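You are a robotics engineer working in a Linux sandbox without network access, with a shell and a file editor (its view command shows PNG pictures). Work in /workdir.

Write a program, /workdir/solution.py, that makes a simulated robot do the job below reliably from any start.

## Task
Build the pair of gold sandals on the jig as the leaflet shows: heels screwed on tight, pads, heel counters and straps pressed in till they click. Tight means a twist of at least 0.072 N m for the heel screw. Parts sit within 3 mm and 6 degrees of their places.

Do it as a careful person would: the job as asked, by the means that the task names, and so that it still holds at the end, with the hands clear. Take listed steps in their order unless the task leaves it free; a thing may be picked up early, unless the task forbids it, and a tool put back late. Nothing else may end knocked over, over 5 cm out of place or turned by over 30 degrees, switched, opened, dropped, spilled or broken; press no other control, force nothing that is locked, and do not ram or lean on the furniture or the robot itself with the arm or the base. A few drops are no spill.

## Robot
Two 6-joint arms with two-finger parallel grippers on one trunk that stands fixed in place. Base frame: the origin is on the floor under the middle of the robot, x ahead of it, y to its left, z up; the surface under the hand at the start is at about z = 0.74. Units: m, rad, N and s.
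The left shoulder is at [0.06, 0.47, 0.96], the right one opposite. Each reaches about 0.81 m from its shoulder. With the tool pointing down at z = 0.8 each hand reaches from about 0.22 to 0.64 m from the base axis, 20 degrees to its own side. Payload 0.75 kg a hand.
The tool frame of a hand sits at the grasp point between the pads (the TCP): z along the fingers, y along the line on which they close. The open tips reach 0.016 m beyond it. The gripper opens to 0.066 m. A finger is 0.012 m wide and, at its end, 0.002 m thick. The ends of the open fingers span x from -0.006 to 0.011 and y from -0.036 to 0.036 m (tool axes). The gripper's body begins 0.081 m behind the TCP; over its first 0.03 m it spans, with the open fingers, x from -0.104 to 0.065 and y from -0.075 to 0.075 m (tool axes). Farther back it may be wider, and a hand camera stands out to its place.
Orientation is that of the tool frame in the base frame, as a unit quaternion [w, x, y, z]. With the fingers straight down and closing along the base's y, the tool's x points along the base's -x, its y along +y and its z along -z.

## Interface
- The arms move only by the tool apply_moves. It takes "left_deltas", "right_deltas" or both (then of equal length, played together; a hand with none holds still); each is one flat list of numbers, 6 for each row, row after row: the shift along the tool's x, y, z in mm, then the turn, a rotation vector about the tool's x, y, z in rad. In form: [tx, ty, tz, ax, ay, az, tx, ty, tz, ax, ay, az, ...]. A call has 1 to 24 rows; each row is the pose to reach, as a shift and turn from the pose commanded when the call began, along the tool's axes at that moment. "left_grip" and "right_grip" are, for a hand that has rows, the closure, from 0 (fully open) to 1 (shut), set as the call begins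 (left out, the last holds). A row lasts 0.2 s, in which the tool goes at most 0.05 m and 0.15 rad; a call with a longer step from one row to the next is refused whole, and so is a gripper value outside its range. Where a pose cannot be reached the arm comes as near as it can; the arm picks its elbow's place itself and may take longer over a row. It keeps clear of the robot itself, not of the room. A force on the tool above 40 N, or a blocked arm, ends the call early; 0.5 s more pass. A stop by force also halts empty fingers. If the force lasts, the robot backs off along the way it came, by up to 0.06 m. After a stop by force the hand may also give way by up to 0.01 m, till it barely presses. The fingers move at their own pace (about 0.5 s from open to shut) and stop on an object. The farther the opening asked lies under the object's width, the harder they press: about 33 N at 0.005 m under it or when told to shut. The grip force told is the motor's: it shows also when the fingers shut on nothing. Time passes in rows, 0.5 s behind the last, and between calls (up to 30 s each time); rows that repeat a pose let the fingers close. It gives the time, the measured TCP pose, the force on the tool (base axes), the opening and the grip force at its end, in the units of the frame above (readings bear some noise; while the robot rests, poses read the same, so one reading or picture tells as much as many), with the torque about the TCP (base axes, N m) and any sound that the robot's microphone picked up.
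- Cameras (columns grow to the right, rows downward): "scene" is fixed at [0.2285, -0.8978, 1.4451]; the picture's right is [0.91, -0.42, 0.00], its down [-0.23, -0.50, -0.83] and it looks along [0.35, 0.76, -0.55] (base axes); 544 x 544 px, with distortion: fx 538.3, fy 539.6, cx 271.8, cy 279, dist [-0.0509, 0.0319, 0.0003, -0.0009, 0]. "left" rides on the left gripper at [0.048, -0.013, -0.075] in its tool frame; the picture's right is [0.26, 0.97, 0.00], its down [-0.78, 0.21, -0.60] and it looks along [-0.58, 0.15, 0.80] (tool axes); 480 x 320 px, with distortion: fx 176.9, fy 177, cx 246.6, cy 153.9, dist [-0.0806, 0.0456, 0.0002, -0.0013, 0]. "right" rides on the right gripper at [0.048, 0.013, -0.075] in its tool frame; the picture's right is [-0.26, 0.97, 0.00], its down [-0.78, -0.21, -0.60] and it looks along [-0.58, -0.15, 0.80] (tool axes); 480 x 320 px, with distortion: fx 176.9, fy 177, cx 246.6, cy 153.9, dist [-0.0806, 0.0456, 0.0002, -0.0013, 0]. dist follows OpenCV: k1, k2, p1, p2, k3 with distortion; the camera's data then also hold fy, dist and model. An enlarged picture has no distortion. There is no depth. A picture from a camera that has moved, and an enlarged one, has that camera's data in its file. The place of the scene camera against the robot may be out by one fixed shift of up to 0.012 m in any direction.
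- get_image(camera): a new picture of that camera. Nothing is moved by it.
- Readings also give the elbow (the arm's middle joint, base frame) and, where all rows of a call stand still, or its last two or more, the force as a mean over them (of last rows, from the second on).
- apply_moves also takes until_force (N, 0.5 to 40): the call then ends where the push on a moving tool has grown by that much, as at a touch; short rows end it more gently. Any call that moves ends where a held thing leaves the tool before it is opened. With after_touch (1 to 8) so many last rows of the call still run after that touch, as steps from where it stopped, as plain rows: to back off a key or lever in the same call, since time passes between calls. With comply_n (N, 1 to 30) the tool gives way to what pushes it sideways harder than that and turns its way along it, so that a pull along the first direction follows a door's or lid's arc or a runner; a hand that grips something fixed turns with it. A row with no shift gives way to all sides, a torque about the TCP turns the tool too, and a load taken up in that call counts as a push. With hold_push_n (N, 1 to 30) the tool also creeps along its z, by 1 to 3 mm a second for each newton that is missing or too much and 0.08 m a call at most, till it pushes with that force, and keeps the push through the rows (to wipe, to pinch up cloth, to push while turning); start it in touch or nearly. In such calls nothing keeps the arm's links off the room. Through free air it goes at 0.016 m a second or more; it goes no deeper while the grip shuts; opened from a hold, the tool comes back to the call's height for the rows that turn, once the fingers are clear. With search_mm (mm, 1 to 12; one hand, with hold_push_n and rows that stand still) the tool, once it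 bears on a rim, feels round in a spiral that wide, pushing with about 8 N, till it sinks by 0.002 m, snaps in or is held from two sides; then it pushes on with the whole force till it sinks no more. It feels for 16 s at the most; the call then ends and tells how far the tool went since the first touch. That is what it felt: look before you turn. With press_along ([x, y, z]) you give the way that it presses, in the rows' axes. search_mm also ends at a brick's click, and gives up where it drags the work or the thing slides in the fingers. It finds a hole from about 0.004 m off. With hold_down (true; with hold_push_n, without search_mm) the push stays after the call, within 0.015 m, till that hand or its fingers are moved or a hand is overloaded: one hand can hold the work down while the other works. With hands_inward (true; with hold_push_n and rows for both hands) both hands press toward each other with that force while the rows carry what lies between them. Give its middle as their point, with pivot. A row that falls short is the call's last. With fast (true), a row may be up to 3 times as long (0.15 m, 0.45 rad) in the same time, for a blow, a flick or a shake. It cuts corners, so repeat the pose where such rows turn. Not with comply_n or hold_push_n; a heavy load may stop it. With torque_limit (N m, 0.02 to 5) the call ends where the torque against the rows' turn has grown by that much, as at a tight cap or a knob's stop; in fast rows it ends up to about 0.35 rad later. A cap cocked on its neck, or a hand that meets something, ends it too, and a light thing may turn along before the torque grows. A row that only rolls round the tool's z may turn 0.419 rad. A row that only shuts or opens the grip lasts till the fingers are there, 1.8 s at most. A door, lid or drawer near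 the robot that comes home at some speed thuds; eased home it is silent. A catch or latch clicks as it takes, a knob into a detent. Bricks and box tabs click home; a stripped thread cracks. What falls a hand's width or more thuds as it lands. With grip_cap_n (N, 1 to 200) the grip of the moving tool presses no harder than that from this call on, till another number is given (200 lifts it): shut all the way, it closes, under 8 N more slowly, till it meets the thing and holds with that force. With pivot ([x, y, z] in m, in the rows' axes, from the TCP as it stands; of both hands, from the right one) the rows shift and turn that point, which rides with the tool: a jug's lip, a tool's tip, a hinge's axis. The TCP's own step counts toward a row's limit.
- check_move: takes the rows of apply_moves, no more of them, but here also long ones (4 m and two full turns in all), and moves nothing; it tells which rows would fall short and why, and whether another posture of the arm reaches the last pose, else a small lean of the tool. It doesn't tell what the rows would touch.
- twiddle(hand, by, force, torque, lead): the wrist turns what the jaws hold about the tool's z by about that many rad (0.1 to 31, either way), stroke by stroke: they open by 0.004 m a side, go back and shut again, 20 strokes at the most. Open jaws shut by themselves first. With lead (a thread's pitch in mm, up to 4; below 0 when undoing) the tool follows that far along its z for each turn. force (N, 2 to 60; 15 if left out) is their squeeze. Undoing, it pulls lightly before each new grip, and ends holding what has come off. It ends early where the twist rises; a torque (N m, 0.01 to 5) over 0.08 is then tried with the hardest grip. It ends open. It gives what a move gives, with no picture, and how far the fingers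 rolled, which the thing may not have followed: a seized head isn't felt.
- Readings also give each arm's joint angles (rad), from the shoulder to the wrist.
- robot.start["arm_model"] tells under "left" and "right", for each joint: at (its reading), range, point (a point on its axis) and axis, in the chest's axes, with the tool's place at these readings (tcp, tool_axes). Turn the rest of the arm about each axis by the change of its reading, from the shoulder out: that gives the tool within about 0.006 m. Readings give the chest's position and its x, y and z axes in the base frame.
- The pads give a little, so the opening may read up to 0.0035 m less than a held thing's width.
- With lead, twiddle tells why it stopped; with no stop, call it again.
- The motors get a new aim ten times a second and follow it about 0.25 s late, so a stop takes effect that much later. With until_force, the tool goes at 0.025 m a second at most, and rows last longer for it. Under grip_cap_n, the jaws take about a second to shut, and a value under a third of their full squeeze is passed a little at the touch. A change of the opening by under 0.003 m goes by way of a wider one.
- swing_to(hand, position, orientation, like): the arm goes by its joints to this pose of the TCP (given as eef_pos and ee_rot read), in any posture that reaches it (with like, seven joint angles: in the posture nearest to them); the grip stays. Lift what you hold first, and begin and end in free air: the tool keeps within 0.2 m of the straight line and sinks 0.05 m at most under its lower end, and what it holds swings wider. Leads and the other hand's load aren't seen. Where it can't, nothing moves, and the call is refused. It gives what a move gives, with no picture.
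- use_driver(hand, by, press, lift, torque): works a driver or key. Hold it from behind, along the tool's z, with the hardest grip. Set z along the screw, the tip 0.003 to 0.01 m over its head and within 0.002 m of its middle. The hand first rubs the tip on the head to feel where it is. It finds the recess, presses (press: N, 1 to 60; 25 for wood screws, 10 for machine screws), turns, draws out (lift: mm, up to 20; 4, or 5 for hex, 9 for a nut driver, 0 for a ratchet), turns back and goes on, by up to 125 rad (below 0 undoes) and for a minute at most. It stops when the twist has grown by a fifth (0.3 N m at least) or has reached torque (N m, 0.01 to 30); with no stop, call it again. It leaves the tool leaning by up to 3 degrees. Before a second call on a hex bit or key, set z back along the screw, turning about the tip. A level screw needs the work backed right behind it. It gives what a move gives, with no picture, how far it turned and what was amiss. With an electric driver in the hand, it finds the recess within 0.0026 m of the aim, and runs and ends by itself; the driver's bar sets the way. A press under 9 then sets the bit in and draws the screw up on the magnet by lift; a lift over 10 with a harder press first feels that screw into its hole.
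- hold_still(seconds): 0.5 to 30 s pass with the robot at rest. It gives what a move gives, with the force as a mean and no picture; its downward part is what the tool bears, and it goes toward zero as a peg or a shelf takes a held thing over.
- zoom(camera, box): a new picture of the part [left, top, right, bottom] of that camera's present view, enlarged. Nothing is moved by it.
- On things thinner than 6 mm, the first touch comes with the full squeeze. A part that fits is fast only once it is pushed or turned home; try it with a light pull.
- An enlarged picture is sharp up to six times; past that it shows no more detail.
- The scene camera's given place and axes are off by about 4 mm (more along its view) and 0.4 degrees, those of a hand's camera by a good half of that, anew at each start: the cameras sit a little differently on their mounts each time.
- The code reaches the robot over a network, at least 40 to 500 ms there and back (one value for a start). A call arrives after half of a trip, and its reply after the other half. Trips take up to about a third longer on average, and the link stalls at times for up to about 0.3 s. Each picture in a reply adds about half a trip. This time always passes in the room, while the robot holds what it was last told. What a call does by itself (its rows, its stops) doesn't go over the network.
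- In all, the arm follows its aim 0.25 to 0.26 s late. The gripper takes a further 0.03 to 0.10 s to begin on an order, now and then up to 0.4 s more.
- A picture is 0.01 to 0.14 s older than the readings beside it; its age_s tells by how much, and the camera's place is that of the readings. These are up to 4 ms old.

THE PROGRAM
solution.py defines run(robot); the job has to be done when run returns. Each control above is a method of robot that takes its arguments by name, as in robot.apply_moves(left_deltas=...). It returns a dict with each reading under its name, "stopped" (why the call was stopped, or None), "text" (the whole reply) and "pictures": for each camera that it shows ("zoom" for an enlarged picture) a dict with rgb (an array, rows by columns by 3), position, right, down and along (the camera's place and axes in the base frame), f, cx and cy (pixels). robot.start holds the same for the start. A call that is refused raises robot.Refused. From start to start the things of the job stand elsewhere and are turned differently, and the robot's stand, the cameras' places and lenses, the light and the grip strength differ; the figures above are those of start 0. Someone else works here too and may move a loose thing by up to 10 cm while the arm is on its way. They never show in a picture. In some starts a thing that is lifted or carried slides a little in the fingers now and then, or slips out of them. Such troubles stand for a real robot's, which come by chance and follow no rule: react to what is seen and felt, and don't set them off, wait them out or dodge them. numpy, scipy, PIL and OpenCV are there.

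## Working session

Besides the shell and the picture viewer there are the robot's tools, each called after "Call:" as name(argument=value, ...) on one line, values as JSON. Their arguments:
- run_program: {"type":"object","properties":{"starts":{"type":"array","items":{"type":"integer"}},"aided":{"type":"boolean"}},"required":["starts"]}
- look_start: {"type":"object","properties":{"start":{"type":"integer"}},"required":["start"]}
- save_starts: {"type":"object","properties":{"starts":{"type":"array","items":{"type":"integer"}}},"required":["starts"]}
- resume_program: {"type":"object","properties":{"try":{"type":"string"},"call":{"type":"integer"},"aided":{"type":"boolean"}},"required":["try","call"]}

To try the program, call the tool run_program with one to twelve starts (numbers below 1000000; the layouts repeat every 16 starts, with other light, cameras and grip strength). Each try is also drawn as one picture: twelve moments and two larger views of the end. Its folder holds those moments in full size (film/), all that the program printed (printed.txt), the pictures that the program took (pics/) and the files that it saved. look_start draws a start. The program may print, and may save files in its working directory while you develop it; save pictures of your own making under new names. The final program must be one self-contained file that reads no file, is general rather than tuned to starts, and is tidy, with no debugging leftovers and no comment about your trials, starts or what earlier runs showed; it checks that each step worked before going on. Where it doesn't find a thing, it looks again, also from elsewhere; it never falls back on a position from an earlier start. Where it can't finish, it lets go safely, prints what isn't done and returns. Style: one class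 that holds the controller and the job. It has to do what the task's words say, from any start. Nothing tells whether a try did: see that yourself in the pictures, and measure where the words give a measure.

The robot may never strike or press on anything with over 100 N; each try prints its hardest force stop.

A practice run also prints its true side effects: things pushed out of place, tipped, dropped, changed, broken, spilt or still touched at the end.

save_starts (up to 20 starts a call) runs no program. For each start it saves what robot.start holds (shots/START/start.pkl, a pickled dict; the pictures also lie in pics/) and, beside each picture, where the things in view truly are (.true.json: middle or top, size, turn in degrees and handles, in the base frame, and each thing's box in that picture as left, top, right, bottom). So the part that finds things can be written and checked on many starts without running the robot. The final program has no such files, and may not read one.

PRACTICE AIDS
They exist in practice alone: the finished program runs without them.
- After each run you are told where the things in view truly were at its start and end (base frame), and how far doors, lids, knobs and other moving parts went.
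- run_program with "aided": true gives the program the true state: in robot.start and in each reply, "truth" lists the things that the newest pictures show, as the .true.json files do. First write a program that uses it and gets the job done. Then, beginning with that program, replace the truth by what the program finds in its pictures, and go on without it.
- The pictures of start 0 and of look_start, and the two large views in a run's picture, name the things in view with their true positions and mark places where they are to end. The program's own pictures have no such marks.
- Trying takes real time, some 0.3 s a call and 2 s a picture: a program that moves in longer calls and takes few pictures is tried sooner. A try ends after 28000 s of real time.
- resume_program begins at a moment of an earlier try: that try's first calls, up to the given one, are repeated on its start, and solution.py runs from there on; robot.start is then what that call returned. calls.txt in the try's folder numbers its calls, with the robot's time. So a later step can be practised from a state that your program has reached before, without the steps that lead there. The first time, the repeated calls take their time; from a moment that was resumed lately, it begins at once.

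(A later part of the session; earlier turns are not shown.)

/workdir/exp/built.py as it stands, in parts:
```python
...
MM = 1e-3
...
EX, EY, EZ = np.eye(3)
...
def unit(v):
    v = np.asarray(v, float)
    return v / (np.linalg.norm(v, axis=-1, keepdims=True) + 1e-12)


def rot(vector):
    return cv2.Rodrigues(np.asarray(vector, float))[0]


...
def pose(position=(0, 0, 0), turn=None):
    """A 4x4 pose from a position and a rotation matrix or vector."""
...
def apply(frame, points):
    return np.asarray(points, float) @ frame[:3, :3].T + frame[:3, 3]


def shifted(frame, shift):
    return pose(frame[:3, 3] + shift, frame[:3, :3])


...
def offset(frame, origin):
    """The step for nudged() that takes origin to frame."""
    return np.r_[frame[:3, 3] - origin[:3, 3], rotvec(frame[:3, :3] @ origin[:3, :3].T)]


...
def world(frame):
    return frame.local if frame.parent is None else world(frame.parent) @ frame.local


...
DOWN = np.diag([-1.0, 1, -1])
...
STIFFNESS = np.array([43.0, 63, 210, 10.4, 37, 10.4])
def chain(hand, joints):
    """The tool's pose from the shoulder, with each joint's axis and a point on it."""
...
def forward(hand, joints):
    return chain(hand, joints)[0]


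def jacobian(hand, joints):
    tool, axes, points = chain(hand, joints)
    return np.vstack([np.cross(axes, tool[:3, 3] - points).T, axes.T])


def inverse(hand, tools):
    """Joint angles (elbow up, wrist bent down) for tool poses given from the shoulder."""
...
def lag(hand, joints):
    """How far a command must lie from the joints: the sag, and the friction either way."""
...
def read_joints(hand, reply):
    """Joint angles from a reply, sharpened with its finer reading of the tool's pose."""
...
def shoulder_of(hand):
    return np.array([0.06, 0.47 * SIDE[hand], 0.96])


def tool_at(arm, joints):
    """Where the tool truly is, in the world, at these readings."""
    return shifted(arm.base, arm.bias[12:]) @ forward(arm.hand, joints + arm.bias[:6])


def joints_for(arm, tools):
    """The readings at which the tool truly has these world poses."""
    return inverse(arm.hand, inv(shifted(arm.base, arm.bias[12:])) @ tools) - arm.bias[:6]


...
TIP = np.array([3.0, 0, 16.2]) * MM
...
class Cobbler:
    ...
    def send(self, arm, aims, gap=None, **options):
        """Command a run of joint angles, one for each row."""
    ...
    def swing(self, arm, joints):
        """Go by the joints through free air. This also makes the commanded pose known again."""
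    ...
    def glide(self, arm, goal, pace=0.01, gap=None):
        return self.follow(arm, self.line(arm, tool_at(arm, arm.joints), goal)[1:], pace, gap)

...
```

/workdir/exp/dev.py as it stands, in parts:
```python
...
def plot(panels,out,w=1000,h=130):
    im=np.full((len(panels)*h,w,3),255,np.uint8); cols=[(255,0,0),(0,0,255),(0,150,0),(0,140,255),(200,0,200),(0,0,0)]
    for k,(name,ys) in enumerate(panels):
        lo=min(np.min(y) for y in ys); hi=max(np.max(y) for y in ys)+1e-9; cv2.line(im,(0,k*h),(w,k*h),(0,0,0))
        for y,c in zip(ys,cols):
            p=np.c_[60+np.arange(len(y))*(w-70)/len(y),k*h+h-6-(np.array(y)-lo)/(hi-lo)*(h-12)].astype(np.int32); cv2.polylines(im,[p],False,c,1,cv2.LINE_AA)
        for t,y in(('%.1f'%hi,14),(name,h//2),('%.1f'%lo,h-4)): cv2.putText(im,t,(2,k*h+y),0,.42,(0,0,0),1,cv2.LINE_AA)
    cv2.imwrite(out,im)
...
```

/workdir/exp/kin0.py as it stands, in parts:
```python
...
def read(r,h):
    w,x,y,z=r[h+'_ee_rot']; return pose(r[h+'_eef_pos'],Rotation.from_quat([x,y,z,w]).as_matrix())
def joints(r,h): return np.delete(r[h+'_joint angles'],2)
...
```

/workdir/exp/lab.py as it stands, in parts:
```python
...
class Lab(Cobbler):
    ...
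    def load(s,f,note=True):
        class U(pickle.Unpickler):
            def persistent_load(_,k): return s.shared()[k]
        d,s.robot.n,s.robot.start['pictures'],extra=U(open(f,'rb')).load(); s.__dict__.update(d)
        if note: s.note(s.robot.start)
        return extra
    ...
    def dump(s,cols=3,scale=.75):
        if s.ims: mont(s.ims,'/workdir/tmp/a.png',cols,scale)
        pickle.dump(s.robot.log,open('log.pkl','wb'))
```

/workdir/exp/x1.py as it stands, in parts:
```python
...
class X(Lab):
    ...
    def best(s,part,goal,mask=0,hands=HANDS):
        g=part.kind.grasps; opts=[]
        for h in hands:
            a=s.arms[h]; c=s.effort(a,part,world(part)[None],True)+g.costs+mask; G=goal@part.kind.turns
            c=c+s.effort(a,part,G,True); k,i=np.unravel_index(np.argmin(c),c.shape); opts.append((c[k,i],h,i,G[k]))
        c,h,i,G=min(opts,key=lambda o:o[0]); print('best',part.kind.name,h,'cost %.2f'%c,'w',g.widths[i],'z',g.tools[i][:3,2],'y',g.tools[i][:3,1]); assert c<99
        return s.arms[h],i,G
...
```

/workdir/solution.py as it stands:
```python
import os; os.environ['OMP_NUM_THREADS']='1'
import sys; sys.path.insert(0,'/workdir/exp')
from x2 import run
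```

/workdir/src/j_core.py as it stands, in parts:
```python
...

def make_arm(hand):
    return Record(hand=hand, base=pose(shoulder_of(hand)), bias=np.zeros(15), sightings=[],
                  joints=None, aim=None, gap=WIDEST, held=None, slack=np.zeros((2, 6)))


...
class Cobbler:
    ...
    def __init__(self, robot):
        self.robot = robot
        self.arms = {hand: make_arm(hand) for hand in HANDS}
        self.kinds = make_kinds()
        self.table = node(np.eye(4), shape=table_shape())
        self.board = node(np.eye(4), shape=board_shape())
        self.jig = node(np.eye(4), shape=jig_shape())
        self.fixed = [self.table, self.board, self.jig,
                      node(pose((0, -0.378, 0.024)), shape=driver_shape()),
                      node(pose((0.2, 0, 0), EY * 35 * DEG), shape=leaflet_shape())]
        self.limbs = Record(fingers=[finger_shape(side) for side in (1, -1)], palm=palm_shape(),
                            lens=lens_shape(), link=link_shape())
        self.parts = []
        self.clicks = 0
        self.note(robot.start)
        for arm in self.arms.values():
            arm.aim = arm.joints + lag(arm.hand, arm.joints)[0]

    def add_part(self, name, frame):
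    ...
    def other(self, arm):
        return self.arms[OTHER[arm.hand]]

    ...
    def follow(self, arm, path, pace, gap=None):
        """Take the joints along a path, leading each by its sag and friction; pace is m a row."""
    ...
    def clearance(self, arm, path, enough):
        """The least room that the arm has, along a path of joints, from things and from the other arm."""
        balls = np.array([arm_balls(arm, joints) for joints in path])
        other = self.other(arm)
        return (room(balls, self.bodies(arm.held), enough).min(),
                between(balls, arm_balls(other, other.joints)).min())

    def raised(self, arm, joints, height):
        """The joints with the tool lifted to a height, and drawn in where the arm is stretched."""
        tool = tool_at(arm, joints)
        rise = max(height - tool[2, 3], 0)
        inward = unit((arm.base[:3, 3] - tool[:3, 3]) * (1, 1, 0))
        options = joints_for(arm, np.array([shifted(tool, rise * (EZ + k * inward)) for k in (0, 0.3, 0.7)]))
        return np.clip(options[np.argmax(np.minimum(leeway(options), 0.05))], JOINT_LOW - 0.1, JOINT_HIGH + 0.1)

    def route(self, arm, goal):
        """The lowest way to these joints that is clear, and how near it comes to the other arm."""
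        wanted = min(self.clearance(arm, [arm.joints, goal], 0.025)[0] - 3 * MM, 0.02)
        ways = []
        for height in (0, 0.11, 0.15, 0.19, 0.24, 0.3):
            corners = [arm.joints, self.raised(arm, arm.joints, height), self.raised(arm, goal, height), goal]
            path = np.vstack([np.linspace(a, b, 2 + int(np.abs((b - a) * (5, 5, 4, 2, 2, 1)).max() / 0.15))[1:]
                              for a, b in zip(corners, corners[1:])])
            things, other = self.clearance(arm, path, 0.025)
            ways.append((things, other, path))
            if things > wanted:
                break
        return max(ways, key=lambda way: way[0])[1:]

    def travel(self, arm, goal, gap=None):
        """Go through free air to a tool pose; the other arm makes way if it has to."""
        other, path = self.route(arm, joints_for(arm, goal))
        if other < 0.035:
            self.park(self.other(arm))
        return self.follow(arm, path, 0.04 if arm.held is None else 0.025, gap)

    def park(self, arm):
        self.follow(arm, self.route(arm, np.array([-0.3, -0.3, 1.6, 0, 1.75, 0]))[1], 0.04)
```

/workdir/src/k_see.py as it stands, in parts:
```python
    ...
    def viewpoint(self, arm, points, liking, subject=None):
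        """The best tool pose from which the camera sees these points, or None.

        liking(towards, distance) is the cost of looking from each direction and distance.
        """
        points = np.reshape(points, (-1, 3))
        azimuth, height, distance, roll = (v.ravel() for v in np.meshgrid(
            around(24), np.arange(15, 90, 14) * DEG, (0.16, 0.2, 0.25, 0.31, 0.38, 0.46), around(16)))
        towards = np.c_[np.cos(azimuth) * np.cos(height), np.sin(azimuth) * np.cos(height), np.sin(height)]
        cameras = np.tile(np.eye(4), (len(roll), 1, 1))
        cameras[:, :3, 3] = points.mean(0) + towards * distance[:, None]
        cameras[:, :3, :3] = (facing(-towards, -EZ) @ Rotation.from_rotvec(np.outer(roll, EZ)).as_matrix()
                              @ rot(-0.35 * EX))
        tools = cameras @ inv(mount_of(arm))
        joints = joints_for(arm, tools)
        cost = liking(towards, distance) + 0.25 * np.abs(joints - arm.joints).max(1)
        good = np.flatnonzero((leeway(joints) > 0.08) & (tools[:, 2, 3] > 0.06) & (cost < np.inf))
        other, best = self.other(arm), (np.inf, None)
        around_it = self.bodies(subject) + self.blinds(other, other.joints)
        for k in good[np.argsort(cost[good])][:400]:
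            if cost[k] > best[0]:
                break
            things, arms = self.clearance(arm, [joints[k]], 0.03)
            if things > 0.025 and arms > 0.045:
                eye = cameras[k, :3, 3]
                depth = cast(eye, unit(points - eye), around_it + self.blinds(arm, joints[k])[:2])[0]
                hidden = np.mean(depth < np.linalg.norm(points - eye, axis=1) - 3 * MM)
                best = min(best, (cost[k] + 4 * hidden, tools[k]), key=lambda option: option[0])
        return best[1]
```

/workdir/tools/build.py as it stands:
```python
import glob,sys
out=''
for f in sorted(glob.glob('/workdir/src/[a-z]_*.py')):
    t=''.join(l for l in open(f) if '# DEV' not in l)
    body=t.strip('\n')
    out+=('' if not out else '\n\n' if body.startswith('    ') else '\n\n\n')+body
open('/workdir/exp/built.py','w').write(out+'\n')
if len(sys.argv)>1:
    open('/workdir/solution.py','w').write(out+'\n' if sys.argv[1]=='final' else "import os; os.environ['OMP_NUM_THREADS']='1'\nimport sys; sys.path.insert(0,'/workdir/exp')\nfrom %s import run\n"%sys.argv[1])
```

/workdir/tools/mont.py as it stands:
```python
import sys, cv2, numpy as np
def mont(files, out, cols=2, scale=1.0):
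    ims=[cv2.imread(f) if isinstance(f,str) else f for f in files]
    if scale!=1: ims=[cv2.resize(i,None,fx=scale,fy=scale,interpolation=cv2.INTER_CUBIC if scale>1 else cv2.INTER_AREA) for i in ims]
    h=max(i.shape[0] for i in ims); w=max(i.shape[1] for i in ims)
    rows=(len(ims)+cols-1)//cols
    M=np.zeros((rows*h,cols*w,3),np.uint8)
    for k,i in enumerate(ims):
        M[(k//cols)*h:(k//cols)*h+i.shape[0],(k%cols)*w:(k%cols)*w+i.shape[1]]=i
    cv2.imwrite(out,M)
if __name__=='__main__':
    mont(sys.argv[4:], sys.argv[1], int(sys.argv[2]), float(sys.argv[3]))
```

View /workdir/tmp/a.png

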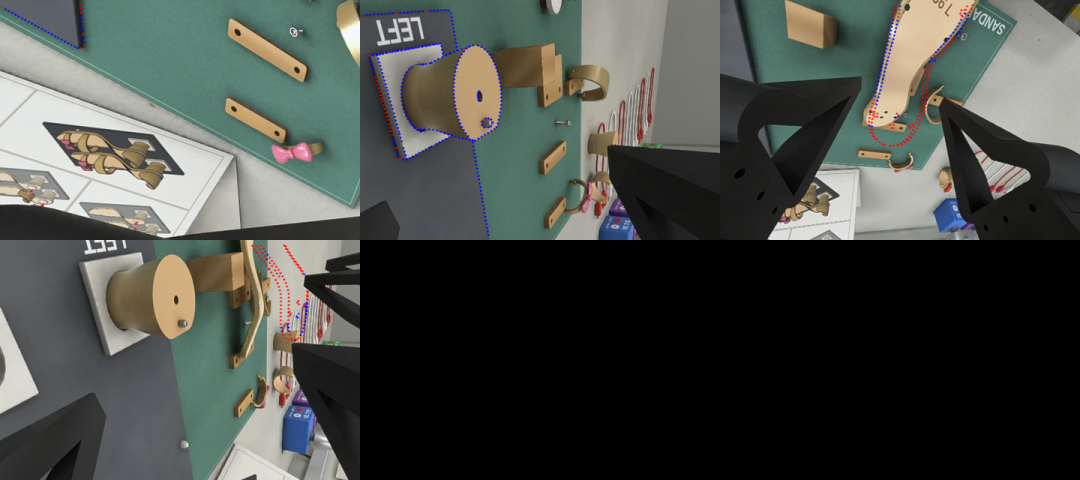

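```bash
cd /workdir/exp && cat > lg.py <<'E'
from dev import *
log=pickle.load(open(glob.glob(f'/workdir/runs/{sys.argv[1]}*/log.pkl')[0],'rb')); a,b=map(int,sys.argv[2:4])
for n,k,arg,r in log:
    if a<=n<=b:
        h=arg.get('hand') or ('left' if 'left_deltas' in arg else 'right'); d=np.reshape(arg.get(h+'_deltas',[0]*6),(-1,6))
        print(n,k[:5],h[0],r['clock'],len(d),d[-1],np.delete(r[h+'_joint angles'],2),r[h+'_eef_pos'],r[h+'_finger_gap'])
if len(sys.argv)>4: print([r['text'] for n,k,arg,r in log if n==int(sys.argv[4])][0])
E
python lg.py 010 56 59; python lg.py 011 60 80
```

```text
56 apply l 102.5 2 [0. 0. 0. 0. 0. 0.] [ 0.98  0.56  1.64 -0.    0.92  0.96] [0.3155, 0.0901, 0.8065] 0.0658
57 apply l 105.0 9 [ -0.97  -0.55 -45.58  -0.     0.     0.  ] [ 0.98  0.47  1.6  -0.    1.03  0.96] [0.3163, 0.0889, 0.8548] 0.0658
60 apply l 109.5 13 [-81.57  83.92  14.73  -0.63  -0.14  -0.08] [ 0.92  0.77  1.28 -0.46  1.54  1.12] [0.3977, 0.1712, 0.8359] 0.0655
62 apply l 115.2 24 [ 4.6  47.82 11.63  0.58 -0.59  2.64] [ 0.65  0.49  1.62  0.02  1.21 -1.99] [0.3887, 0.216, 0.8474] 0.0655
63 apply l 117.4 8 [ 4.59 -3.43 27.29 -0.08 -0.05  0.5 ] [ 0.59  0.48  1.71  0.12  1.09 -2.59] [0.3881, 0.2235, 0.8268] 0.0655
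65 apply l 119.7 7 [-1.26 -0.54 30.    0.   -0.    0.  ] [ 0.6   0.53  1.75  0.12  1.   -2.6 ] [0.382, 0.2231, 0.7977] 0.0655
66 apply l 121.9 8 [-0.65 -0.24 14.04  0.   -0.   -0.  ] [ 0.61  0.56  1.76  0.13  0.97 -2.6 ] [0.3795, 0.2236, 0.7834] 0.0655
67 apply l 123.7 2 [0. 0. 0. 0. 0. 0.] [ 0.61  0.56  1.76  0.13  0.97 -2.6 ] [0.3793, 0.2235, 0.7835] 0.0525
68 apply l 124.7 2 [0. 0. 0. 0. 0. 0.] [ 0.61  0.56  1.76  0.13  0.97 -2.6 ] [0.3792, 0.2235, 0.7835] 0.0525
69 apply l 126.9 8 [ -6.78   0.5  -38.59  -0.    -0.     0.  ] [ 0.61  0.47  1.75  0.12  1.06 -2.59] [0.3786, 0.2238, 0.8224] 0.0525
70 apply l 129.6 10 [ -5.36 127.33  -8.65  -0.02  -0.     0.  ] [ 0.81  0.69  1.31  0.15  1.25 -2.36] [0.377, 0.0982, 0.8294] 0.0525
71 apply l 131.6 7 [ 4.49 -0.21 24.3  -0.    0.    0.  ] [ 0.81  0.73  1.33  0.15  1.19 -2.37] [0.3762, 0.0978, 0.8043] 0.0525
72 apply l 137.2 24 [ -39.27 -398.69 -312.54   -0.33    0.09   -2.83] [-0.11 -0.13  1.55  0.02  1.66 -0.39] [0.3875, 0.503, 1.1091] 0.0512
73 apply l 139.4 8 [ 66.3   29.75 -37.13  -0.04  -0.02  -0.57] [-0.3  -0.29  1.6   0.    1.75 -0.  ] [0.325, 0.5516, 1.1447] 0.0512
74 apply r 144.6 23 [ -4.72 -70.61  46.59  -0.41  -0.29  -2.25] [ 0.8   0.55  1.88  1.75  0.79 -0.88] [0.3201, -0.0038, 0.8662] 0.0662
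77 apply l 150.6 24 [ 16.29 -74.52  61.1   -0.06   0.01  -0.46] [ 0.03 -0.32  1.81 -0.07  1.59  0.78] [0.3345, 0.4769, 1.089] 0.0512
78 apply l 156.0 24 [ 51.67 -61.38  51.97  -0.06   0.    -0.47] [ 0.31 -0.21  1.9  -0.1   1.47  1.54] [0.3435, 0.4017, 1.0317] 0.0512
79 apply l 161.4 24 [ 75.7  -37.63  45.36  -0.05   0.01  -0.47] [ 0.5  -0.01  1.88 -0.07  1.36  2.22] [0.3521, 0.3251, 0.9734] 0.0512
80 apply l 166.8 24 [81.76  1.13 49.96 -0.07 -0.   -0.47] [ 0.64  0.23  1.77 -0.01  1.28  2.82] [0.36, 0.2499, 0.9159] 0.0512
```

```bash
cd /workdir && python - <<'E'
s=open('src/j_core.py').read()
s=s[:s.index('    def route(')]+'''    def route(self, arm, goal):
        """The lowest clear path of joints to the goal, or None."""
        ends = np.array(self.clearance(arm, [arm.joints, goal], 0.025))
        wanted = np.minimum(np.maximum(ends - 3 * MM, (-np.inf, 0.015)), (0.02, 0.035))
        for detour, height in itertools.product((0, 0.35, 0.7, 1), (0, 0.11, 0.15, 0.2, 0.28)):
            corners = [arm.joints, self.raised(arm, arm.joints, height), self.raised(arm, goal, height), goal]
            if detour:
                corners[2:2] = [c + detour * (PARKED - c) * (1, 1, 1, 1, 1, 0) for c in corners[1:3]]
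            path = np.vstack([np.linspace(a, b, 2 + int(np.abs((b - a) * (5, 5, 4, 2, 2, 1)).max() / 0.15))[1:]
                              for a, b in zip(corners, corners[1:])])
            if np.all(self.clearance(arm, path, 0.025) > wanted):
                return path
        return None

    def travel(self, arm, goal, gap=None):
        """Go through free air to a tool pose; an idle other arm makes way if it has to."""
        path = self.route(arm, joints_for(arm, goal))
        if path is None and self.other(arm).held is None:
            self.park(self.other(arm))
            path = self.route(arm, joints_for(arm, goal))
        if path is None:
            raise RuntimeError("no clear way for the %s arm" % arm.hand)
        return self.follow(arm, path, 0.04 if arm.held is None else 0.025, gap)

    def park(self, arm):
        path = self.route(arm, PARKED)
        if path is not None:
            self.follow(arm, path, 0.04)
'''
s=s.replace("def make_arm(hand):","PARKED = np.array([-0.3, -0.3, 1.6, 0, 1.75, 0])\n\n\ndef make_arm(hand):")
s=s.replace("arm.aim = arm.joints + lag(arm.hand, arm.joints)[0]\n                return reply","arm.aim = arm.joints\n                return reply")
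open('src/j_core.py','w').write(s)
s=open('src/k_see.py').read()
s=s.replace("                best = min(best, (cost[k] + 4 * hidden, tools[k]), key=lambda option: option[0])","                if cost[k] + 4 * hidden < best[0] and self.route(arm, joints[k]) is not None:\n                    best = (cost[k] + 4 * hidden, tools[k])")
open('src/k_see.py','w').write(s)
s=open('exp/x1.py').read()
s=s.replace("+g.costs+mask; G","+g.costs+mask+.1*abs(joints_for(a,world(part)@g.tools)[:,5]); G")
open('exp/x1.py','w').write(s)
E
python tools/build.py x2
```

```text
(no output)
```

Call:
resume_program(try="010_start6", call=59, aided=true)

```text
start 6: the program crashed; ended at 156 s after 28 calls; force stops 0; side effects: none; picture: runs/012_start6/film.png
truly, at the start (base frame, m): block heel middle [0.339, 0.504, 0.765], turned -179.0 degrees; left sandal sole middle [0.405, 0.22, 0.775], turned -90.0 degrees; block heel middle [0.483, 0.546, 0.765], turned -64.0 degrees; right sandal sole middle [0.405, -0.14, 0.775], turned -90.0 degrees; heel screw middle [0.266, 0.382, 0.758], turned -14.0 degrees; heel pad middle [0.265, 0.325, 0.761], turned -90.0 degrees; heel counter middle [0.565, 0.545, 0.76], turned -173.0 degrees; wide strap middle [0.362, 0.415, 0.773], turned 53.0 degrees; bow strap middle [0.51, 0.379, 0.769], turned 127.0 degrees; heel screw middle [0.395, 0.349, 0.758], turned 162.0 degrees; heel pad middle [0.265, -0.245, 0.761], turned -90.0 degrees; heel counter middle [0.582, -0.271, 0.761], turned 153.0 degrees; wide strap middle [0.445, -0.257, 0.773], turned 158.0 degrees; bow strap middle [0.347, -0.296, 0.769], turned -178.0 degrees; sandal jig middle [0.405, 0.04, 0.756], turned -90.0 degrees; sandal kit board middle [0.39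, 0.04, 0.767], turned -90.0 degrees
truly, at the end (base frame, m): block heel middle [0.312, 0.095, 0.782], turned -90.0 degrees; left sandal sole middle [0.409, 0.094, 0.786], turned -88.0 degrees; block heel middle [0.483, 0.546, 0.765], turned -64.0 degrees; right sandal sole middle [0.405, -0.14, 0.775], turned -90.0 degrees; heel screw middle [0.266, 0.382, 0.758], turned -14.0 degrees; heel pad middle [0.265, 0.325, 0.761], turned -90.0 degrees; heel counter middle [0.565, 0.545, 0.76], turned -173.0 degrees; wide strap middle [0.362, 0.415, 0.773], turned 53.0 degrees; bow strap middle [0.51, 0.379, 0.769], turned 127.0 degrees; heel screw middle [0.395, 0.349, 0.758], turned 162.0 degrees; heel counter middle [0.582, -0.272, 0.761], turned 153.0 degrees; wide strap middle [0.445, -0.257, 0.773], turned 158.0 degrees; bow strap middle [0.347, -0.296, 0.769], turned -178.0 degrees; sandal jig middle [0.405, 0.04, 0.756], turned -90.0 degrees; sandal kit board middle [0.39, 0.04, 0.767], turned -90.0 degrees; sandal leaflet middle [0.708, 0.114, 0.873], turned -79.0 degrees
best left sole left cost 0.32 w 0.048781507578473764 z [-0.2  -0.01 -0.98] y [ 0.03 -1.   -0.  ]
  fit left sole share 0.96 moved [-0.44  0.24  0.17  0.14  0.02  0.09] sd [0.3  0.39 0.31]
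  gap 52.2 of 48.8 32.6 err [-0.43 -0.02  0.78  0.15  0.89 -1.74]
  fit left sole share 0.96 moved [ 0.31  3.32  0.05  0.01 -0.07 -0.93] sd [0.12 0.28 0.12]
CK sole call 75
True 5
    off [ 0.26  0.13  6.96 -0.11  0.02 -0.09] F [1.5, -1.2, -1.4] gap 51.2
    off [ 0.99 -1.46  3.59 -0.34 -0.26  0.  ] F [1.9, -1.3, 4.3] gap 51.2
    off [ 1.27 -1.3   3.17 -0.33 -0.36 -0.07] F [-4.6, 5.1, 10.8] gap 51.2
    off [ 1.27 -0.99  3.78 -0.22 -0.35 -0.19] F [-0.1, -0.9, -1.9] gap 51.2
  fit left sole share 0.95 moved [ 2.95 -2.54  1.69 -0.18  1.72  1.57] sd [0.1  0.17 0.11]
  fit heel share 0.95 moved [ 0.32  0.47 -0.77 -0.34  0.1  -0.5 ] sd [0.23 1.   1.26]
[([19, 54, 46], -88.0, 2)] [ 4.22 -3.53  5.47 -6.91 23.75 24.2 ]
CK soled call 87
best screw left cost inf w 0.009000000000000001 z [ 0. -1.  0.] y [1. 0. 0.]
Traceback (most recent call last):
  File "/workdir/exp/x2.py", line 13, in run
    p=s.find('screw',1); a,i,G=s.best(p,world(sole)@pose(EZ*.053),10*(1+p.kind.grasps.tools[:,2,2])); s.take(a,p,i); s.hover(a,G,.02,[sole],.025); s.save('screw',G=G)
                               ~~~~~~^^^^^^^^^^^^^^^^^^^^^^^^^^^^^^^^^^^^^^^^^^^^^^^^^^^^^^^^^^^^^^^
  File "/workdir/exp/x1.py", line 18, in best
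    c,h,i,G=min(opts,key=lambda o:o[0]); print('best',part.kind.name,h,'cost %.2f'%c,'w',g.widths[i],'z',g.tools[i][:3,2],'y',g.tools[i][:3,1]); assert c<99
                                                                                                                                                        ^^^^
AssertionError
```

View /workdir/tmp/a.png

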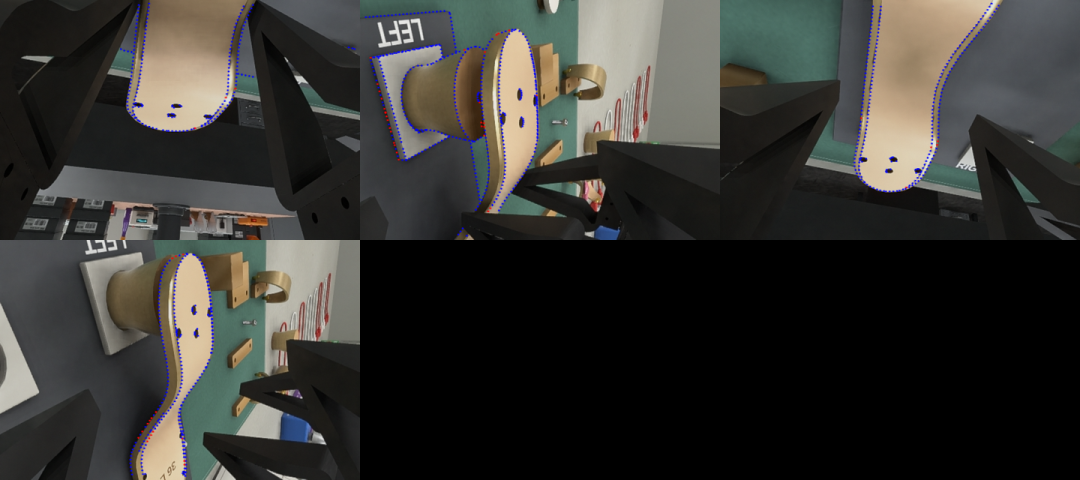

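```bash
cd /workdir && cat > exp/x3.py <<'E'
from x1 import *
def run(robot):
    s=X(robot); rng=np.random.default_rng(int(robot.start['left_eef_pos'][1]*1e4)%1000); out=[]
    for h,xy,tilt in(('left',(.35,.12),0),('right',(.55,-.1),.7)):
        a=s.arms[h]; d=unit(np.r_[xy,0]-shoulder_of(h)*(1,1,0)); T=pose((*xy,.9),rot(np.cross(d,EZ)*tilt)@DOWN)
        s.swing(s.other(a),PARKED); s.swing(a,joints_for(a,T))
        for mode in(0,1,2,0,1,2):
            G=shifted(T,rng.normal(0,.003,3)); s.glide(a,shifted(G,EZ*.04)); s.glide(a,shifted(G,EZ*.016)); way=np.array([0,1,1,0,0,0.]); edge=None
            goal=apply(G,TIP)+np.r_[rng.normal(0,.001,2),0]; E=[]
            for z in np.arange(14,-1,-1.5):
                q0=a.joints; tgt=goal+EZ*z*MM
                if mode==0: s.glide(a,shifted(G,tgt-apply(G,TIP)),.004); qs=joints_for(a,shifted(G,tgt-apply(G,TIP)))
                else:
                    now=tool_at(a,a.joints); _,ax,pt=chain(h,a.joints); J=np.cross(ax,apply(now,TIP)-shoulder_of(h)-pt).T[:,:3]
                    dq=np.r_[np.linalg.solve(J,tgt-apply(now,TIP)),0,0,0]; qs=q0+dq; way=np.sign(dq)*(abs(dq)>.0004); sag,fr=lag(h,qs)
                    mid=qs+sag+a.slack.mean(0); aim=mid+way*(fr+(a.slack[1]-a.slack[0])/2)
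                    s.send(a,[aim] if mode==1 else [aim]*3)
                    for k,sg in enumerate((-1,1)): a.slack[k]+=.7*(qs-a.joints)*(way==sg)
                E.append((apply(tool_at(a,a.joints),TIP)-tgt)*1e3); out.append((h,mode,q0,qs,a.aim,a.joints,a.slack.copy()))
            E=np.array(E); print(h,mode,'rad',(E@d).round(1),'tan',(E@np.cross(EZ,d)).round(1),'z',E[:,2].round(1))
    pickle.dump(out,open('out.pkl','wb')); s.dump()
E
python tools/build.py x3
```

```text
(no output)
```

Call:
run_program(starts=[5], aided=true)

```text
start 5: the program ran to its end; ended at 186 s after 148 calls; force stops 0; side effects: none; picture: runs/013_start5/film.png
truly, at the start (base frame, m): block heel middle [0.635, 0.361, 0.765], turned 98.0 degrees; left sandal sole middle [0.555, 0.07, 0.775], turned -90.0 degrees; block heel middle [0.431, 0.237, 0.774], turned -65.0 degrees; right sandal sole middle [0.555, -0.29, 0.775], turned -90.0 degrees; heel screw middle [0.609, 0.296, 0.758], turned -1.0 degrees; heel pad middle [0.415, 0.175, 0.761], turned -90.0 degrees; heel counter middle [0.687, 0.162, 0.77], turned -90.0 degrees; wide strap middle [0.759, 0.269, 0.764], turned -158.0 degrees; bow strap middle [0.448, 0.332, 0.76], turned 29.0 degrees; heel screw middle [0.578, 0.288, 0.758], turned -132.0 degrees; heel pad middle [0.415, -0.395, 0.761], turned -90.0 degrees; heel counter middle [0.768, -0.39, 0.76], turned 62.0 degrees; wide strap middle [0.547, -0.407, 0.773], turned 64.0 degrees; bow strap middle [0.66, -0.395, 0.771], turned -90.0 degrees; sandal kit board middle [0.54, -0.11, 0.767], turned -90.0 degrees; sandal jig middle [0.555, -0.11, 0.756], turned -90.0 degrees
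truly, at the end (base frame, m): block heel middle [0.635, 0.361, 0.765], turned 98.0 degrees; left sandal sole middle [0.555, 0.07, 0.775], turned -90.0 degrees; block heel middle [0.431, 0.237, 0.774], turned -65.0 degrees; right sandal sole middle [0.555, -0.29, 0.775], turned -90.0 degrees; heel screw middle [0.609, 0.296, 0.758], turned -1.0 degrees; heel pad middle [0.415, 0.175, 0.761], turned -90.0 degrees; heel counter middle [0.687, 0.162, 0.77], turned -90.0 degrees; wide strap middle [0.759, 0.269, 0.764], turned -158.0 degrees; bow strap middle [0.448, 0.332, 0.76], turned 29.0 degrees; heel screw middle [0.578, 0.288, 0.758], turned -132.0 degrees; heel pad middle [0.415, -0.395, 0.761], turned -90.0 degrees; heel counter middle [0.768, -0.39, 0.76], turned 62.0 degrees; wide strap middle [0.547, -0.407, 0.773], turned 64.0 degrees; sandal jig middle [0.555, -0.11, 0.756], turned -90.0 degrees; sandal kit board middle [0.54, -0.11, 0.767], turned -90.0 degrees; sandal leaflet middle [0.849, -0.031, 0.873], turned -92.0 degrees
left 0 rad [-0.6  0.2 -0.1 -0.2  0.9 -1.2  0.1 -0.4  0.2  0.2] tan [-0.1 -0.2 -0.2  0.2 -0.3  0.1  0.4  0.4 -0.1  0.7] z [ 0.7  0.7 -0.2 -1.9 -0.6 -1.6  0.1 -0.9  0.1  0.6]
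left 1 rad [ 1.8  1.6 -1.9 -1.8 -0.6 -0.8  0.5  0.1 -0.6 -0.5] tan [ 0.5  0.4  0.3  0.4 -0.1 -0.2  0.7  0.4 -0.1 -0.3] z [ 0.6  1.8 -0.8 -1.3  0.2 -0.7 -0.2  0.5 -0.6  0.3]
left 2 rad [-0.3 -0.1  0.1 -0.  -0.2  1.8  1.7 -1.9 -0.2 -0.1] tan [-0.3 -0.3 -0.3  1.   0.2 -0.7 -0.5 -0.4 -0.4 -0.4] z [ 0.2  0.3 -0.5 -1.4  0.4  0.2  1.6 -0.3  0.1  0.4]
left 0 rad [ 0.   0.2  0.6 -0.2 -1.2  0.6 -0.6 -0.6  0.4 -0.7] tan [ 0.6 -0.6 -0.1 -0.4  0.2 -0.9 -0.7  0.  -0.3 -0.4] z [ 1.   0.1  0.7  0.  -0.6  0.5 -0.1 -1.1  0.6  0.1]
left 1 rad [ 0.4 -0.6  1.4  0.4  0.3 -0.1 -0.1 -0.7 -0.7 -0.6] tan [-0.6 -0.1  0.1 -0.1 -0.2 -0.1 -0.1 -0.  -0.   0. ] z [ 0.7 -1.4  0.3  1.   1.8  0.4  0.1 -1.  -1.   0.6]
left 2 rad [-1.8  0.7 -1.6 -0.5 -0.3  0.2  1.   0.5  0.  -0.2] tan [-0.1 -0.  -0.4 -0.3 -0.   0.3  0.4  0.3  0.3  0.2] z [-3.2  0.6  0.2 -1.8 -0.2  1.2  0.1  1.   0.7  0.3]
right 0 rad [ 1.3 -0.  -0.7  1.   0.1  0.2 -0.   1.   1.4  0.4] tan [ 2.  -0.9 -0.8 -1.3 -1.6 -1.8  1.4  0.   0.3 -0.9] z [ 2.2  0.1 -2.5  1.8  1.9  2.3 -0.8 -1.3 -0.4  0.5]
right 1 rad [ 0.2  0.4 -1.2 -0.7 -0.3  1.  -0.4 -0.8 -0.2  0.3] tan [ 0.1 -0.7  0.5 -0.2 -0.5  0.6  0.6 -0.6  0.9 -0.2] z [ 0.2  1.3 -0.4 -1.   0.4  0.7  0.2 -0.9 -1.   1. ]
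right 2 rad [ 0.5  0.5  0.1 -0.7  0.7 -0.5 -0.4 -0.1  0.3  0.1] tan [-0.5 -0.1 -0.3 -0.4 -0.  -0.2  0.1  0.4  0.7  0.2] z [-1.4  2.5  2.7 -1.6 -1.7  0.6 -0.5  1.2  0.6 -0.6]
right 0 rad [-0.7 -0.9 -0.6  0.4 -0.3  0.1 -0.2 -0.8  1.1 -0.1] tan [ 0.  -0.   0.3 -0.3  0.  -1.3  0.6 -1.3  0.2  0.4] z [-2.  -0.7 -1.1 -0.4 -0.3  0.6  0.1 -2.3  0.6  0.1]
right 1 rad [ 0.9  0.6 -1.  -1.1 -0.9 -0.4 -0.2 -0.3  0.1  2.1] tan [ 1.1  0.4  0.1 -0.2 -0.2 -0.2 -0.  -0.9 -0.4 -0. ] z [-0.3  0.3 -0.6 -1.3 -0.4 -0.3  0.7 -1.5 -0.4  1.6]
right 2 rad [-0.2 -0.1  0.3  0.9  0.3  0.1 -0.1 -0.5 -0.3  0.3] tan [ 0.2 -0.4 -0.1 -0.8 -0.  -0.1 -0.8 -0.4 -0.1  0. ] z [-1.7  0.3  0.9  0.2 -0.5  0.6  0.8  0.1 -0.4  0.7]
```

```bash
cd /workdir/exp && cat > t.py <<'E'
from lab import *
out=pickle.load(open('/workdir/runs/013_start5/out.pkl','rb'))
np.set_printoptions(precision=1)
for j in (0,1,2):
    print('joint',j+1,'(aim-q0-sag, dq, aim-q-sag)')
    R=np.array([(aim[j]-q0[j]-lag(h,q)[0][j],q[j]-q0[j],aim[j]-q[j]-lag(h,q)[0][j]) for h,m,q0,qs,aim,q,sl in out if m and h=='left'])*1e3
    print(' | '.join('%.1f %.1f %.1f'%tuple(r) for r in R))
print((np.array([q-q0 for h,m,q0,qs,aim,q,sl in out if m])*1e3).std(0))
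E
python t.py
```

```text
joint 1 (aim-q0-sag, dq, aim-q-sag)
0.4 0.1 0.3 | 3.2 -0.3 3.5 | 4.0 0.0 4.0 | 4.4 -0.0 4.5 | 5.2 1.9 3.3 | 0.7 -0.1 0.8 | -2.4 -1.8 -0.6 | 5.2 0.7 4.5 | 5.1 1.2 3.8 | 1.4 0.5 0.9 | -3.0 -0.9 -2.1 | -2.5 -0.5 -2.0 | -2.6 -0.1 -2.5 | -3.0 -2.8 -0.2 | 6.1 1.7 4.4 | 2.1 1.1 1.0 | -2.5 -0.6 -1.8 | -2.6 -0.3 -2.3 | -2.9 -0.1 -2.8 | -3.4 0.1 -3.4 | -0.9 0.4 -1.3 | -2.1 -1.4 -0.8 | 0.6 -0.2 0.8 | 1.1 0.3 0.8 | 0.6 0.2 0.4 | -1.3 -0.3 -1.0 | 0.4 -0.0 0.5 | 0.4 -0.1 0.5 | 0.6 -0.0 0.7 | 0.6 0.2 0.4 | 5.7 3.2 2.5 | 0.7 -0.3 1.0 | 0.9 0.9 0.0 | -1.7 -0.2 -1.5 | -2.0 -0.1 -1.9 | 0.5 -0.5 1.0 | 3.4 -0.3 3.7 | 4.2 0.5 3.8 | 4.4 0.2 4.2 | 4.7 0.4 4.3
joint 2 (aim-q0-sag, dq, aim-q-sag)
35.5 17.9 17.5 | 20.5 1.8 18.6 | 23.5 1.7 21.8 | 26.9 7.8 19.1 | 24.2 2.8 21.4 | 26.5 5.5 20.9 | 24.7 5.6 19.2 | 21.8 0.4 21.4 | 26.0 5.6 20.4 | 24.3 1.4 22.9 | 30.5 7.7 22.8 | 27.5 3.1 24.4 | 28.6 5.3 23.3 | 25.8 5.6 20.2 | 4.3 -0.4 4.6 | 26.5 7.9 18.6 | 3.5 -0.0 3.6 | 23.5 0.7 22.8 | 29.1 8.3 20.7 | 25.6 3.4 22.2 | 28.8 3.6 25.3 | 29.8 6.7 23.0 | 25.6 7.1 18.5 | 21.6 1.9 19.7 | 25.3 1.7 23.6 | 30.1 6.4 23.7 | 28.3 4.1 24.2 | 28.3 6.0 22.3 | 25.5 3.4 22.0 | 25.1 -0.1 25.2 | 27.9 7.0 20.9 | 2.7 -0.1 2.8 | 25.3 -0.3 25.6 | 32.5 12.1 20.4 | 3.2 -0.4 3.6 | 25.5 0.0 25.4 | 30.8 9.1 21.8 | 24.4 -0.2 24.6 | 29.4 3.5 25.9 | 30.8 4.1 26.7
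joint 3 (aim-q0-sag, dq, aim-q-sag)
-18.8 -20.2 1.4 | 8.5 -1.9 10.4 | 12.3 12.2 0.2 | -9.3 -5.6 -3.6 | -9.8 -4.7 -5.1 | -7.5 -0.4 -7.1 | -9.7 -5.6 -4.1 | 3.8 2.1 1.7 | -5.7 0.3 -6.0 | -8.5 -0.3 -8.2 | -9.7 -1.9 -7.8 | -9.6 -0.1 -9.5 | -10.2 -0.5 -9.6 | -2.9 -0.4 -2.4 | -2.7 -0.6 -2.1 | -11.2 -7.0 -4.2 | 9.7 0.4 9.3 | 12.1 11.4 0.7 | -13.5 -9.7 -3.8 | -6.1 -1.5 -4.6 | 4.4 -0.1 4.5 | -1.8 1.8 -3.6 | -10.8 -12.0 1.3 | 8.1 -0.2 8.4 | 2.9 -0.0 2.9 | -2.3 -0.1 -2.2 | -3.3 -0.3 -3.0 | -4.1 -0.2 -3.9 | -6.2 -0.3 -5.9 | -8.1 -0.2 -8.0 | -13.2 -1.2 -11.9 | -15.4 -7.9 -7.5 | 4.9 7.3 -2.4 | -14.8 -6.9 -7.9 | -9.7 0.3 -10.0 | -11.0 0.2 -11.2 | -11.4 -5.5 -5.9 | 2.1 2.6 -0.5 | -3.6 0.8 -4.4 | -8.3 0.0 -8.3
[1.3 3.4 4.5 3.5 2.4 4. ]
```

```bash
cd /workdir/exp && sed -i 's/for j in (0,1,2)/for j in (3,4,5)/; s/if m and h==.left.\])/if h=="left"])/; s/for r in R))/for r in R[:32]))/' t.py && python t.py
```

```text
joint 4 (aim-q0-sag, dq, aim-q-sag)
1.3 1.2 0.1 | 0.2 1.4 -1.2 | -1.2 -1.8 0.6 | 0.8 0.3 0.4 | 0.5 2.9 -2.4 | -2.4 -2.2 -0.2 | -0.2 -1.3 1.1 | 1.1 0.2 0.9 | 1.1 2.5 -1.4 | -1.9 -4.3 2.4 | 0.5 -1.8 2.3 | 0.5 1.0 -0.5 | 0.5 0.5 0.0 | 0.5 -0.4 0.9 | 0.5 -1.7 2.2 | 0.5 0.8 -0.3 | 0.5 -0.5 1.0 | 0.5 0.3 0.2 | 0.5 -0.6 1.1 | 0.5 0.2 0.3 | 1.1 -0.4 1.5 | 1.1 0.9 0.2 | 1.1 0.1 1.0 | 1.1 0.2 1.0 | 1.1 0.0 1.1 | 1.1 2.1 -1.0 | 1.1 0.1 1.0 | 1.1 0.1 1.0 | 1.1 0.3 0.8 | 1.1 0.1 1.0 | 3.5 2.4 1.1 | 1.1 -0.5 1.6
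joint 5 (aim-q0-sag, dq, aim-q-sag)
-5.2 0.2 -5.4 | -11.2 -11.7 0.5 | -3.5 -7.5 4.0 | 0.8 0.3 0.5 | -3.7 -8.7 5.0 | 1.7 -2.7 4.5 | 0.3 -5.5 5.8 | 2.5 -0.4 2.9 | -1.3 -5.6 4.3 | 0.5 -4.7 5.2 | 3.0 5.8 -2.8 | 3.0 3.0 -0.1 | 2.9 -1.9 4.9 | 2.9 5.2 -2.3 | 3.0 0.2 2.8 | 2.9 -0.2 3.2 | 3.0 0.2 2.7 | 3.0 -1.1 4.0 | 2.9 0.8 2.2 | 3.0 -0.7 3.7 | 2.0 0.4 1.5 | 2.0 -1.9 3.9 | 2.0 -1.7 3.7 | 2.0 -0.6 2.6 | 2.0 2.0 -0.0 | 2.0 -1.6 3.6 | 2.0 0.0 1.9 | 1.9 -0.2 2.1 | 2.0 3.6 -1.7 | 2.0 0.3 1.6 | -3.7 -2.4 -1.3 | -6.4 -2.0 -4.4
joint 6 (aim-q0-sag, dq, aim-q-sag)
4.3 1.6 2.7 | 3.1 5.1 -2.0 | -2.9 -4.8 2.0 | 2.3 2.9 -0.6 | -1.0 0.3 -1.4 | -1.9 -3.1 1.2 | 1.5 -0.8 2.3 | 2.7 -0.0 2.8 | 3.3 0.5 2.7 | 3.1 1.9 1.2 | 1.7 -0.6 2.3 | 1.7 -0.3 2.0 | 1.7 -0.1 1.7 | 1.7 0.0 1.6 | 1.7 2.2 -0.5 | 1.7 -0.2 1.9 | 1.7 -1.8 3.5 | 1.7 0.3 1.4 | 1.7 -0.3 1.9 | 1.7 0.2 1.5 | 1.1 0.6 0.5 | 1.1 -0.4 1.5 | 1.1 -0.1 1.1 | 1.1 -1.4 2.5 | 1.1 1.9 -0.8 | 1.1 -0.8 1.9 | 1.1 -1.3 2.4 | 1.1 0.8 0.2 | 1.1 -1.1 2.2 | 1.1 0.0 1.1 | 5.9 3.2 2.6 | 3.1 1.5 1.6
[1.3 3.4 4.5 3.5 2.4 4. ]
```

```bash
cd /workdir && cat > exp/x3.py <<'E'
from x1 import *
def run(robot):
    s=X(robot); out=[]
    h,xy='left',(.35,.12)
    a=s.arms[h]; T=pose((*xy,.9),DOWN)
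    s.swing(s.other(a),PARKED); q=joints_for(a,T); s.swing(a,q)
    np.set_printoptions(precision=1)
    back=np.array([.015,-.07,-.03,.02,.03,.02])
    for mode in range(5):
        E=[]
        for k in range(10):
            t=q+(0 if mode==0 else k*np.array([.0004,.0004,-.0006,.0005,.0007,.0005]))
            if mode<2: rows=[t+back*u for u in(.5,1,1,.8,.6,.4,.2,0,0)]
            elif mode==2: rows=[t+back*u for u in(1,1,0,0)]
            elif mode==3: rows=[t+np.array([.008,.045,.018,.012,.012,.01])*u*(-1)**i for i,u in enumerate(np.linspace(1,0,11))]
            else: rows=[t+back*u for u in(1,1,.5,.25,.12,.06,.03,0,0)]
            s.send(a,rows); E.append(np.r_[a.joints-t,offset(forward(h,a.joints),forward(h,t))[:3]]*1e3)
        E=np.array(E); print('mode',mode,'mean',E.mean(0),'sd',E.std(0)); print((E-E.mean(0))[:,[2,4,6,7]].T)
    s.dump()
E
python tools/build.py x3
```

```text
(no output)
```

Call:
run_program(starts=[7], aided=true)

```text
start 7: the program ran to its end; ended at 120 s after 52 calls; force stops 0; side effects: none; picture: runs/014_start7/film.png
truly, at the start (base frame, m): block heel middle [0.716, 0.207, 0.765], turned -155.0 degrees; left sandal sole middle [0.455, 0.07, 0.775], turned -90.0 degrees; block heel middle [0.394, 0.42, 0.765], turned 56.0 degrees; right sandal sole middle [0.455, -0.29, 0.775], turned -90.0 degrees; heel pad middle [0.315, 0.175, 0.761], turned -90.0 degrees; heel counter middle [0.648, 0.164, 0.761], turned -109.0 degrees; wide strap middle [0.327, 0.292, 0.773], turned -157.0 degrees; bow strap middle [0.346, 0.233, 0.769], turned 157.0 degrees; heel pad middle [0.315, -0.395, 0.761], turned -90.0 degrees; heel counter middle [0.293, -0.317, 0.77], turned 88.0 degrees; wide strap middle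 [0.635, -0.441, 0.751], turned -103.0 degrees; bow strap middle [0.488, -0.417, 0.77], turned 57.0 degrees; sandal jig middle [0.455, -0.11, 0.756], turned -90.0 degrees; sandal kit board middle [0.44, -0.11, 0.767], turned -90.0 degrees
truly, at the end (base frame, m): block heel middle [0.716, 0.207, 0.765], turned -155.0 degrees; left sandal sole middle [0.455, 0.07, 0.775], turned -90.0 degrees; block heel middle [0.394, 0.42, 0.765], turned 56.0 degrees; right sandal sole middle [0.455, -0.29, 0.775], turned -90.0 degrees; heel pad middle [0.315, 0.175, 0.761], turned -90.0 degrees; heel counter middle [0.648, 0.164, 0.761], turned -109.0 degrees; wide strap middle [0.327, 0.292, 0.773], turned -157.0 degrees; bow strap middle [0.346, 0.233, 0.769], turned 157.0 degrees; heel pad middle [0.315, -0.395, 0.761], turned -90.0 degrees; heel counter middle [0.293, -0.317, 0.77], turned 88.0 degrees; wide strap middle [0.635, -0.441, 0.751], turned -103.0 degrees; bow strap middle [0.488, -0.417, 0.77], turned 57.0 degrees; sandal kit board middle [0.44, -0.11, 0.767], turned -90.0 degrees; sandal jig middle [0.455, -0.11, 0.756], turned -90.0 degrees; cross screwdriver middle [0.44, -0.488, 0.764], turned 0.0 degrees
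mode 0 mean [ 2.3  2.7  4.7  2.8 -0.8  1.5 -2.1  0.1 -2.5] sd [1.8 1.7 4.7 2.3 3.7 3.3 0.8 0.6 0.8]
[[-1.7 -3.3 -0.1  3.1  6.8 -1.4 -8.2 -5.5  5.3  5.1]
 [ 1.8  3.8 -0.  -2.8 -3.8  1.6  5.2  4.2 -4.2 -5.8]
 [ 0.3  1.2  0.  -0.2 -1.1  0.8  0.9 -0.2 -1.  -0.8]
 [ 0.   0.6  0.1  0.4  0.6  0.5 -0.9 -1.2  0.1 -0.2]]
mode 1 mean [ 3.2  2.   3.7  1.8  0.5  3.1 -2.3 -0.  -2. ] sd [1.7 2.2 3.  1.8 1.9 2.9 0.8 0.6 0.4]
[[-2.5  6.7  1.2  3.8  0.   0.6 -2.7 -2.4 -3.2 -1.5]
 [ 2.1 -5.2  0.5 -0.2 -0.8  1.4  0.8  0.4 -0.1  1.1]
 [ 0.2 -1.6  0.1 -0.6  0.5 -0.7  0.9 -0.5  0.5  1.3]
 [-0.2 -0.2  0.4  0.8  0.2 -0.  -0.  -1.1 -0.6  0.8]]
mode 2 mean [-0.2  4.7 -0.3  2.9  2.4 -1.1 -0.8  0.2 -2. ] sd [3.  5.7 7.4 1.2 4.4 3.5 1.1 1.7 1.5]
[[  8.7   6.   -6.3  -7.2 -12.5  -4.2  -1.4   0.9  12.1   4. ]
 [ -3.9  -5.    1.   -1.1   7.4   5.3  -1.9  -3.6  -4.5   6. ]
 [  0.   -2.4   0.3   1.6   1.2  -1.    0.5   0.5   0.3  -1. ]
 [  1.9  -1.   -1.7  -1.3  -1.7  -1.2  -0.3   0.2   3.4   1.7]]
mode 3 mean [  0.5  22.5   5.9   0.    1.7   1.8  -2.5   2.7 -11.8] sd [1.2 2.8 4.2 0.7 3.1 2.3 0.7 0.8 1.2]
[[ 3.3 -0.1 -3.5  1.7 -2.9  9.8 -4.3 -4.2  2.6 -2.5]
 [ 2.1  0.3  4.1  0.1  2.4 -6.7  3.4 -1.5 -1.1 -3.1]
 [-0.7 -0.7  0.7 -0.9 -0.2 -0.6  0.2  1.3 -0.2  1. ]
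 [ 0.8 -0.4  0.1  0.  -0.8  1.7 -0.5 -0.8  0.4 -0.5]]
mode 4 mean [ 2.3  5.6 -0.1  2.1  2.6  3.8 -1.6 -0.3 -2.5] sd [1.2 2.3 3.2 1.3 2.  2.6 0.3 0.7 0.8]
[[-2.1 -0.2  0.8  4.5 -1.  -6.1  0.3 -3.2  5.   2. ]
 [ 3.4 -0.7 -1.  -0.8 -0.1  3.9 -1.2  0.3 -2.6 -1.3]
 [-0.2  0.3  0.  -0.1  0.3 -0.1 -0.1  0.6 -0.4 -0.2]
 [-0.2 -0.1 -0.1  1.4 -0.  -1.3 -0.4 -0.4  1.   0.1]]
```

```bash
cd /workdir/exp && cat > t.py <<'E'
from lab import *
log=pickle.load(open('/workdir/runs/009_start6/log.pkl','rb')); h='right'; sh=np.array([.06,-.47,.96])
np.set_printoptions(precision=1,linewidth=250)
A=np.array([inverse(h,shifted(T,-sh)) for T,r in log]); Q=np.array([read_joints(h,r) for T,r in log])
F=np.array([np.r_[r.get(h+'_mean force',r[h+'_contact_force']),r[h+'_moment']] for T,r in log]); Tau=np.array([jacobian(h,q).T@f for q,f in zip(Q,F)])
plot([('j%d'%(j+1),[(A-Q)[:,j]*1e3,-Tau[:,j]/STIFFNESS[j]*1e3+lag(h,Q[0])[0][j]*1e3]) for j in (0,1,2,4,5)]+[('left',[np.array([r['left_eef_pos'][k]-log[0][1]['left_eef_pos'][k] for T,r in log])*1e3 for k in range(3)])],'/workdir/tmp/a.png',1100,140)
E
python t.py
```

```text
(no output)
```

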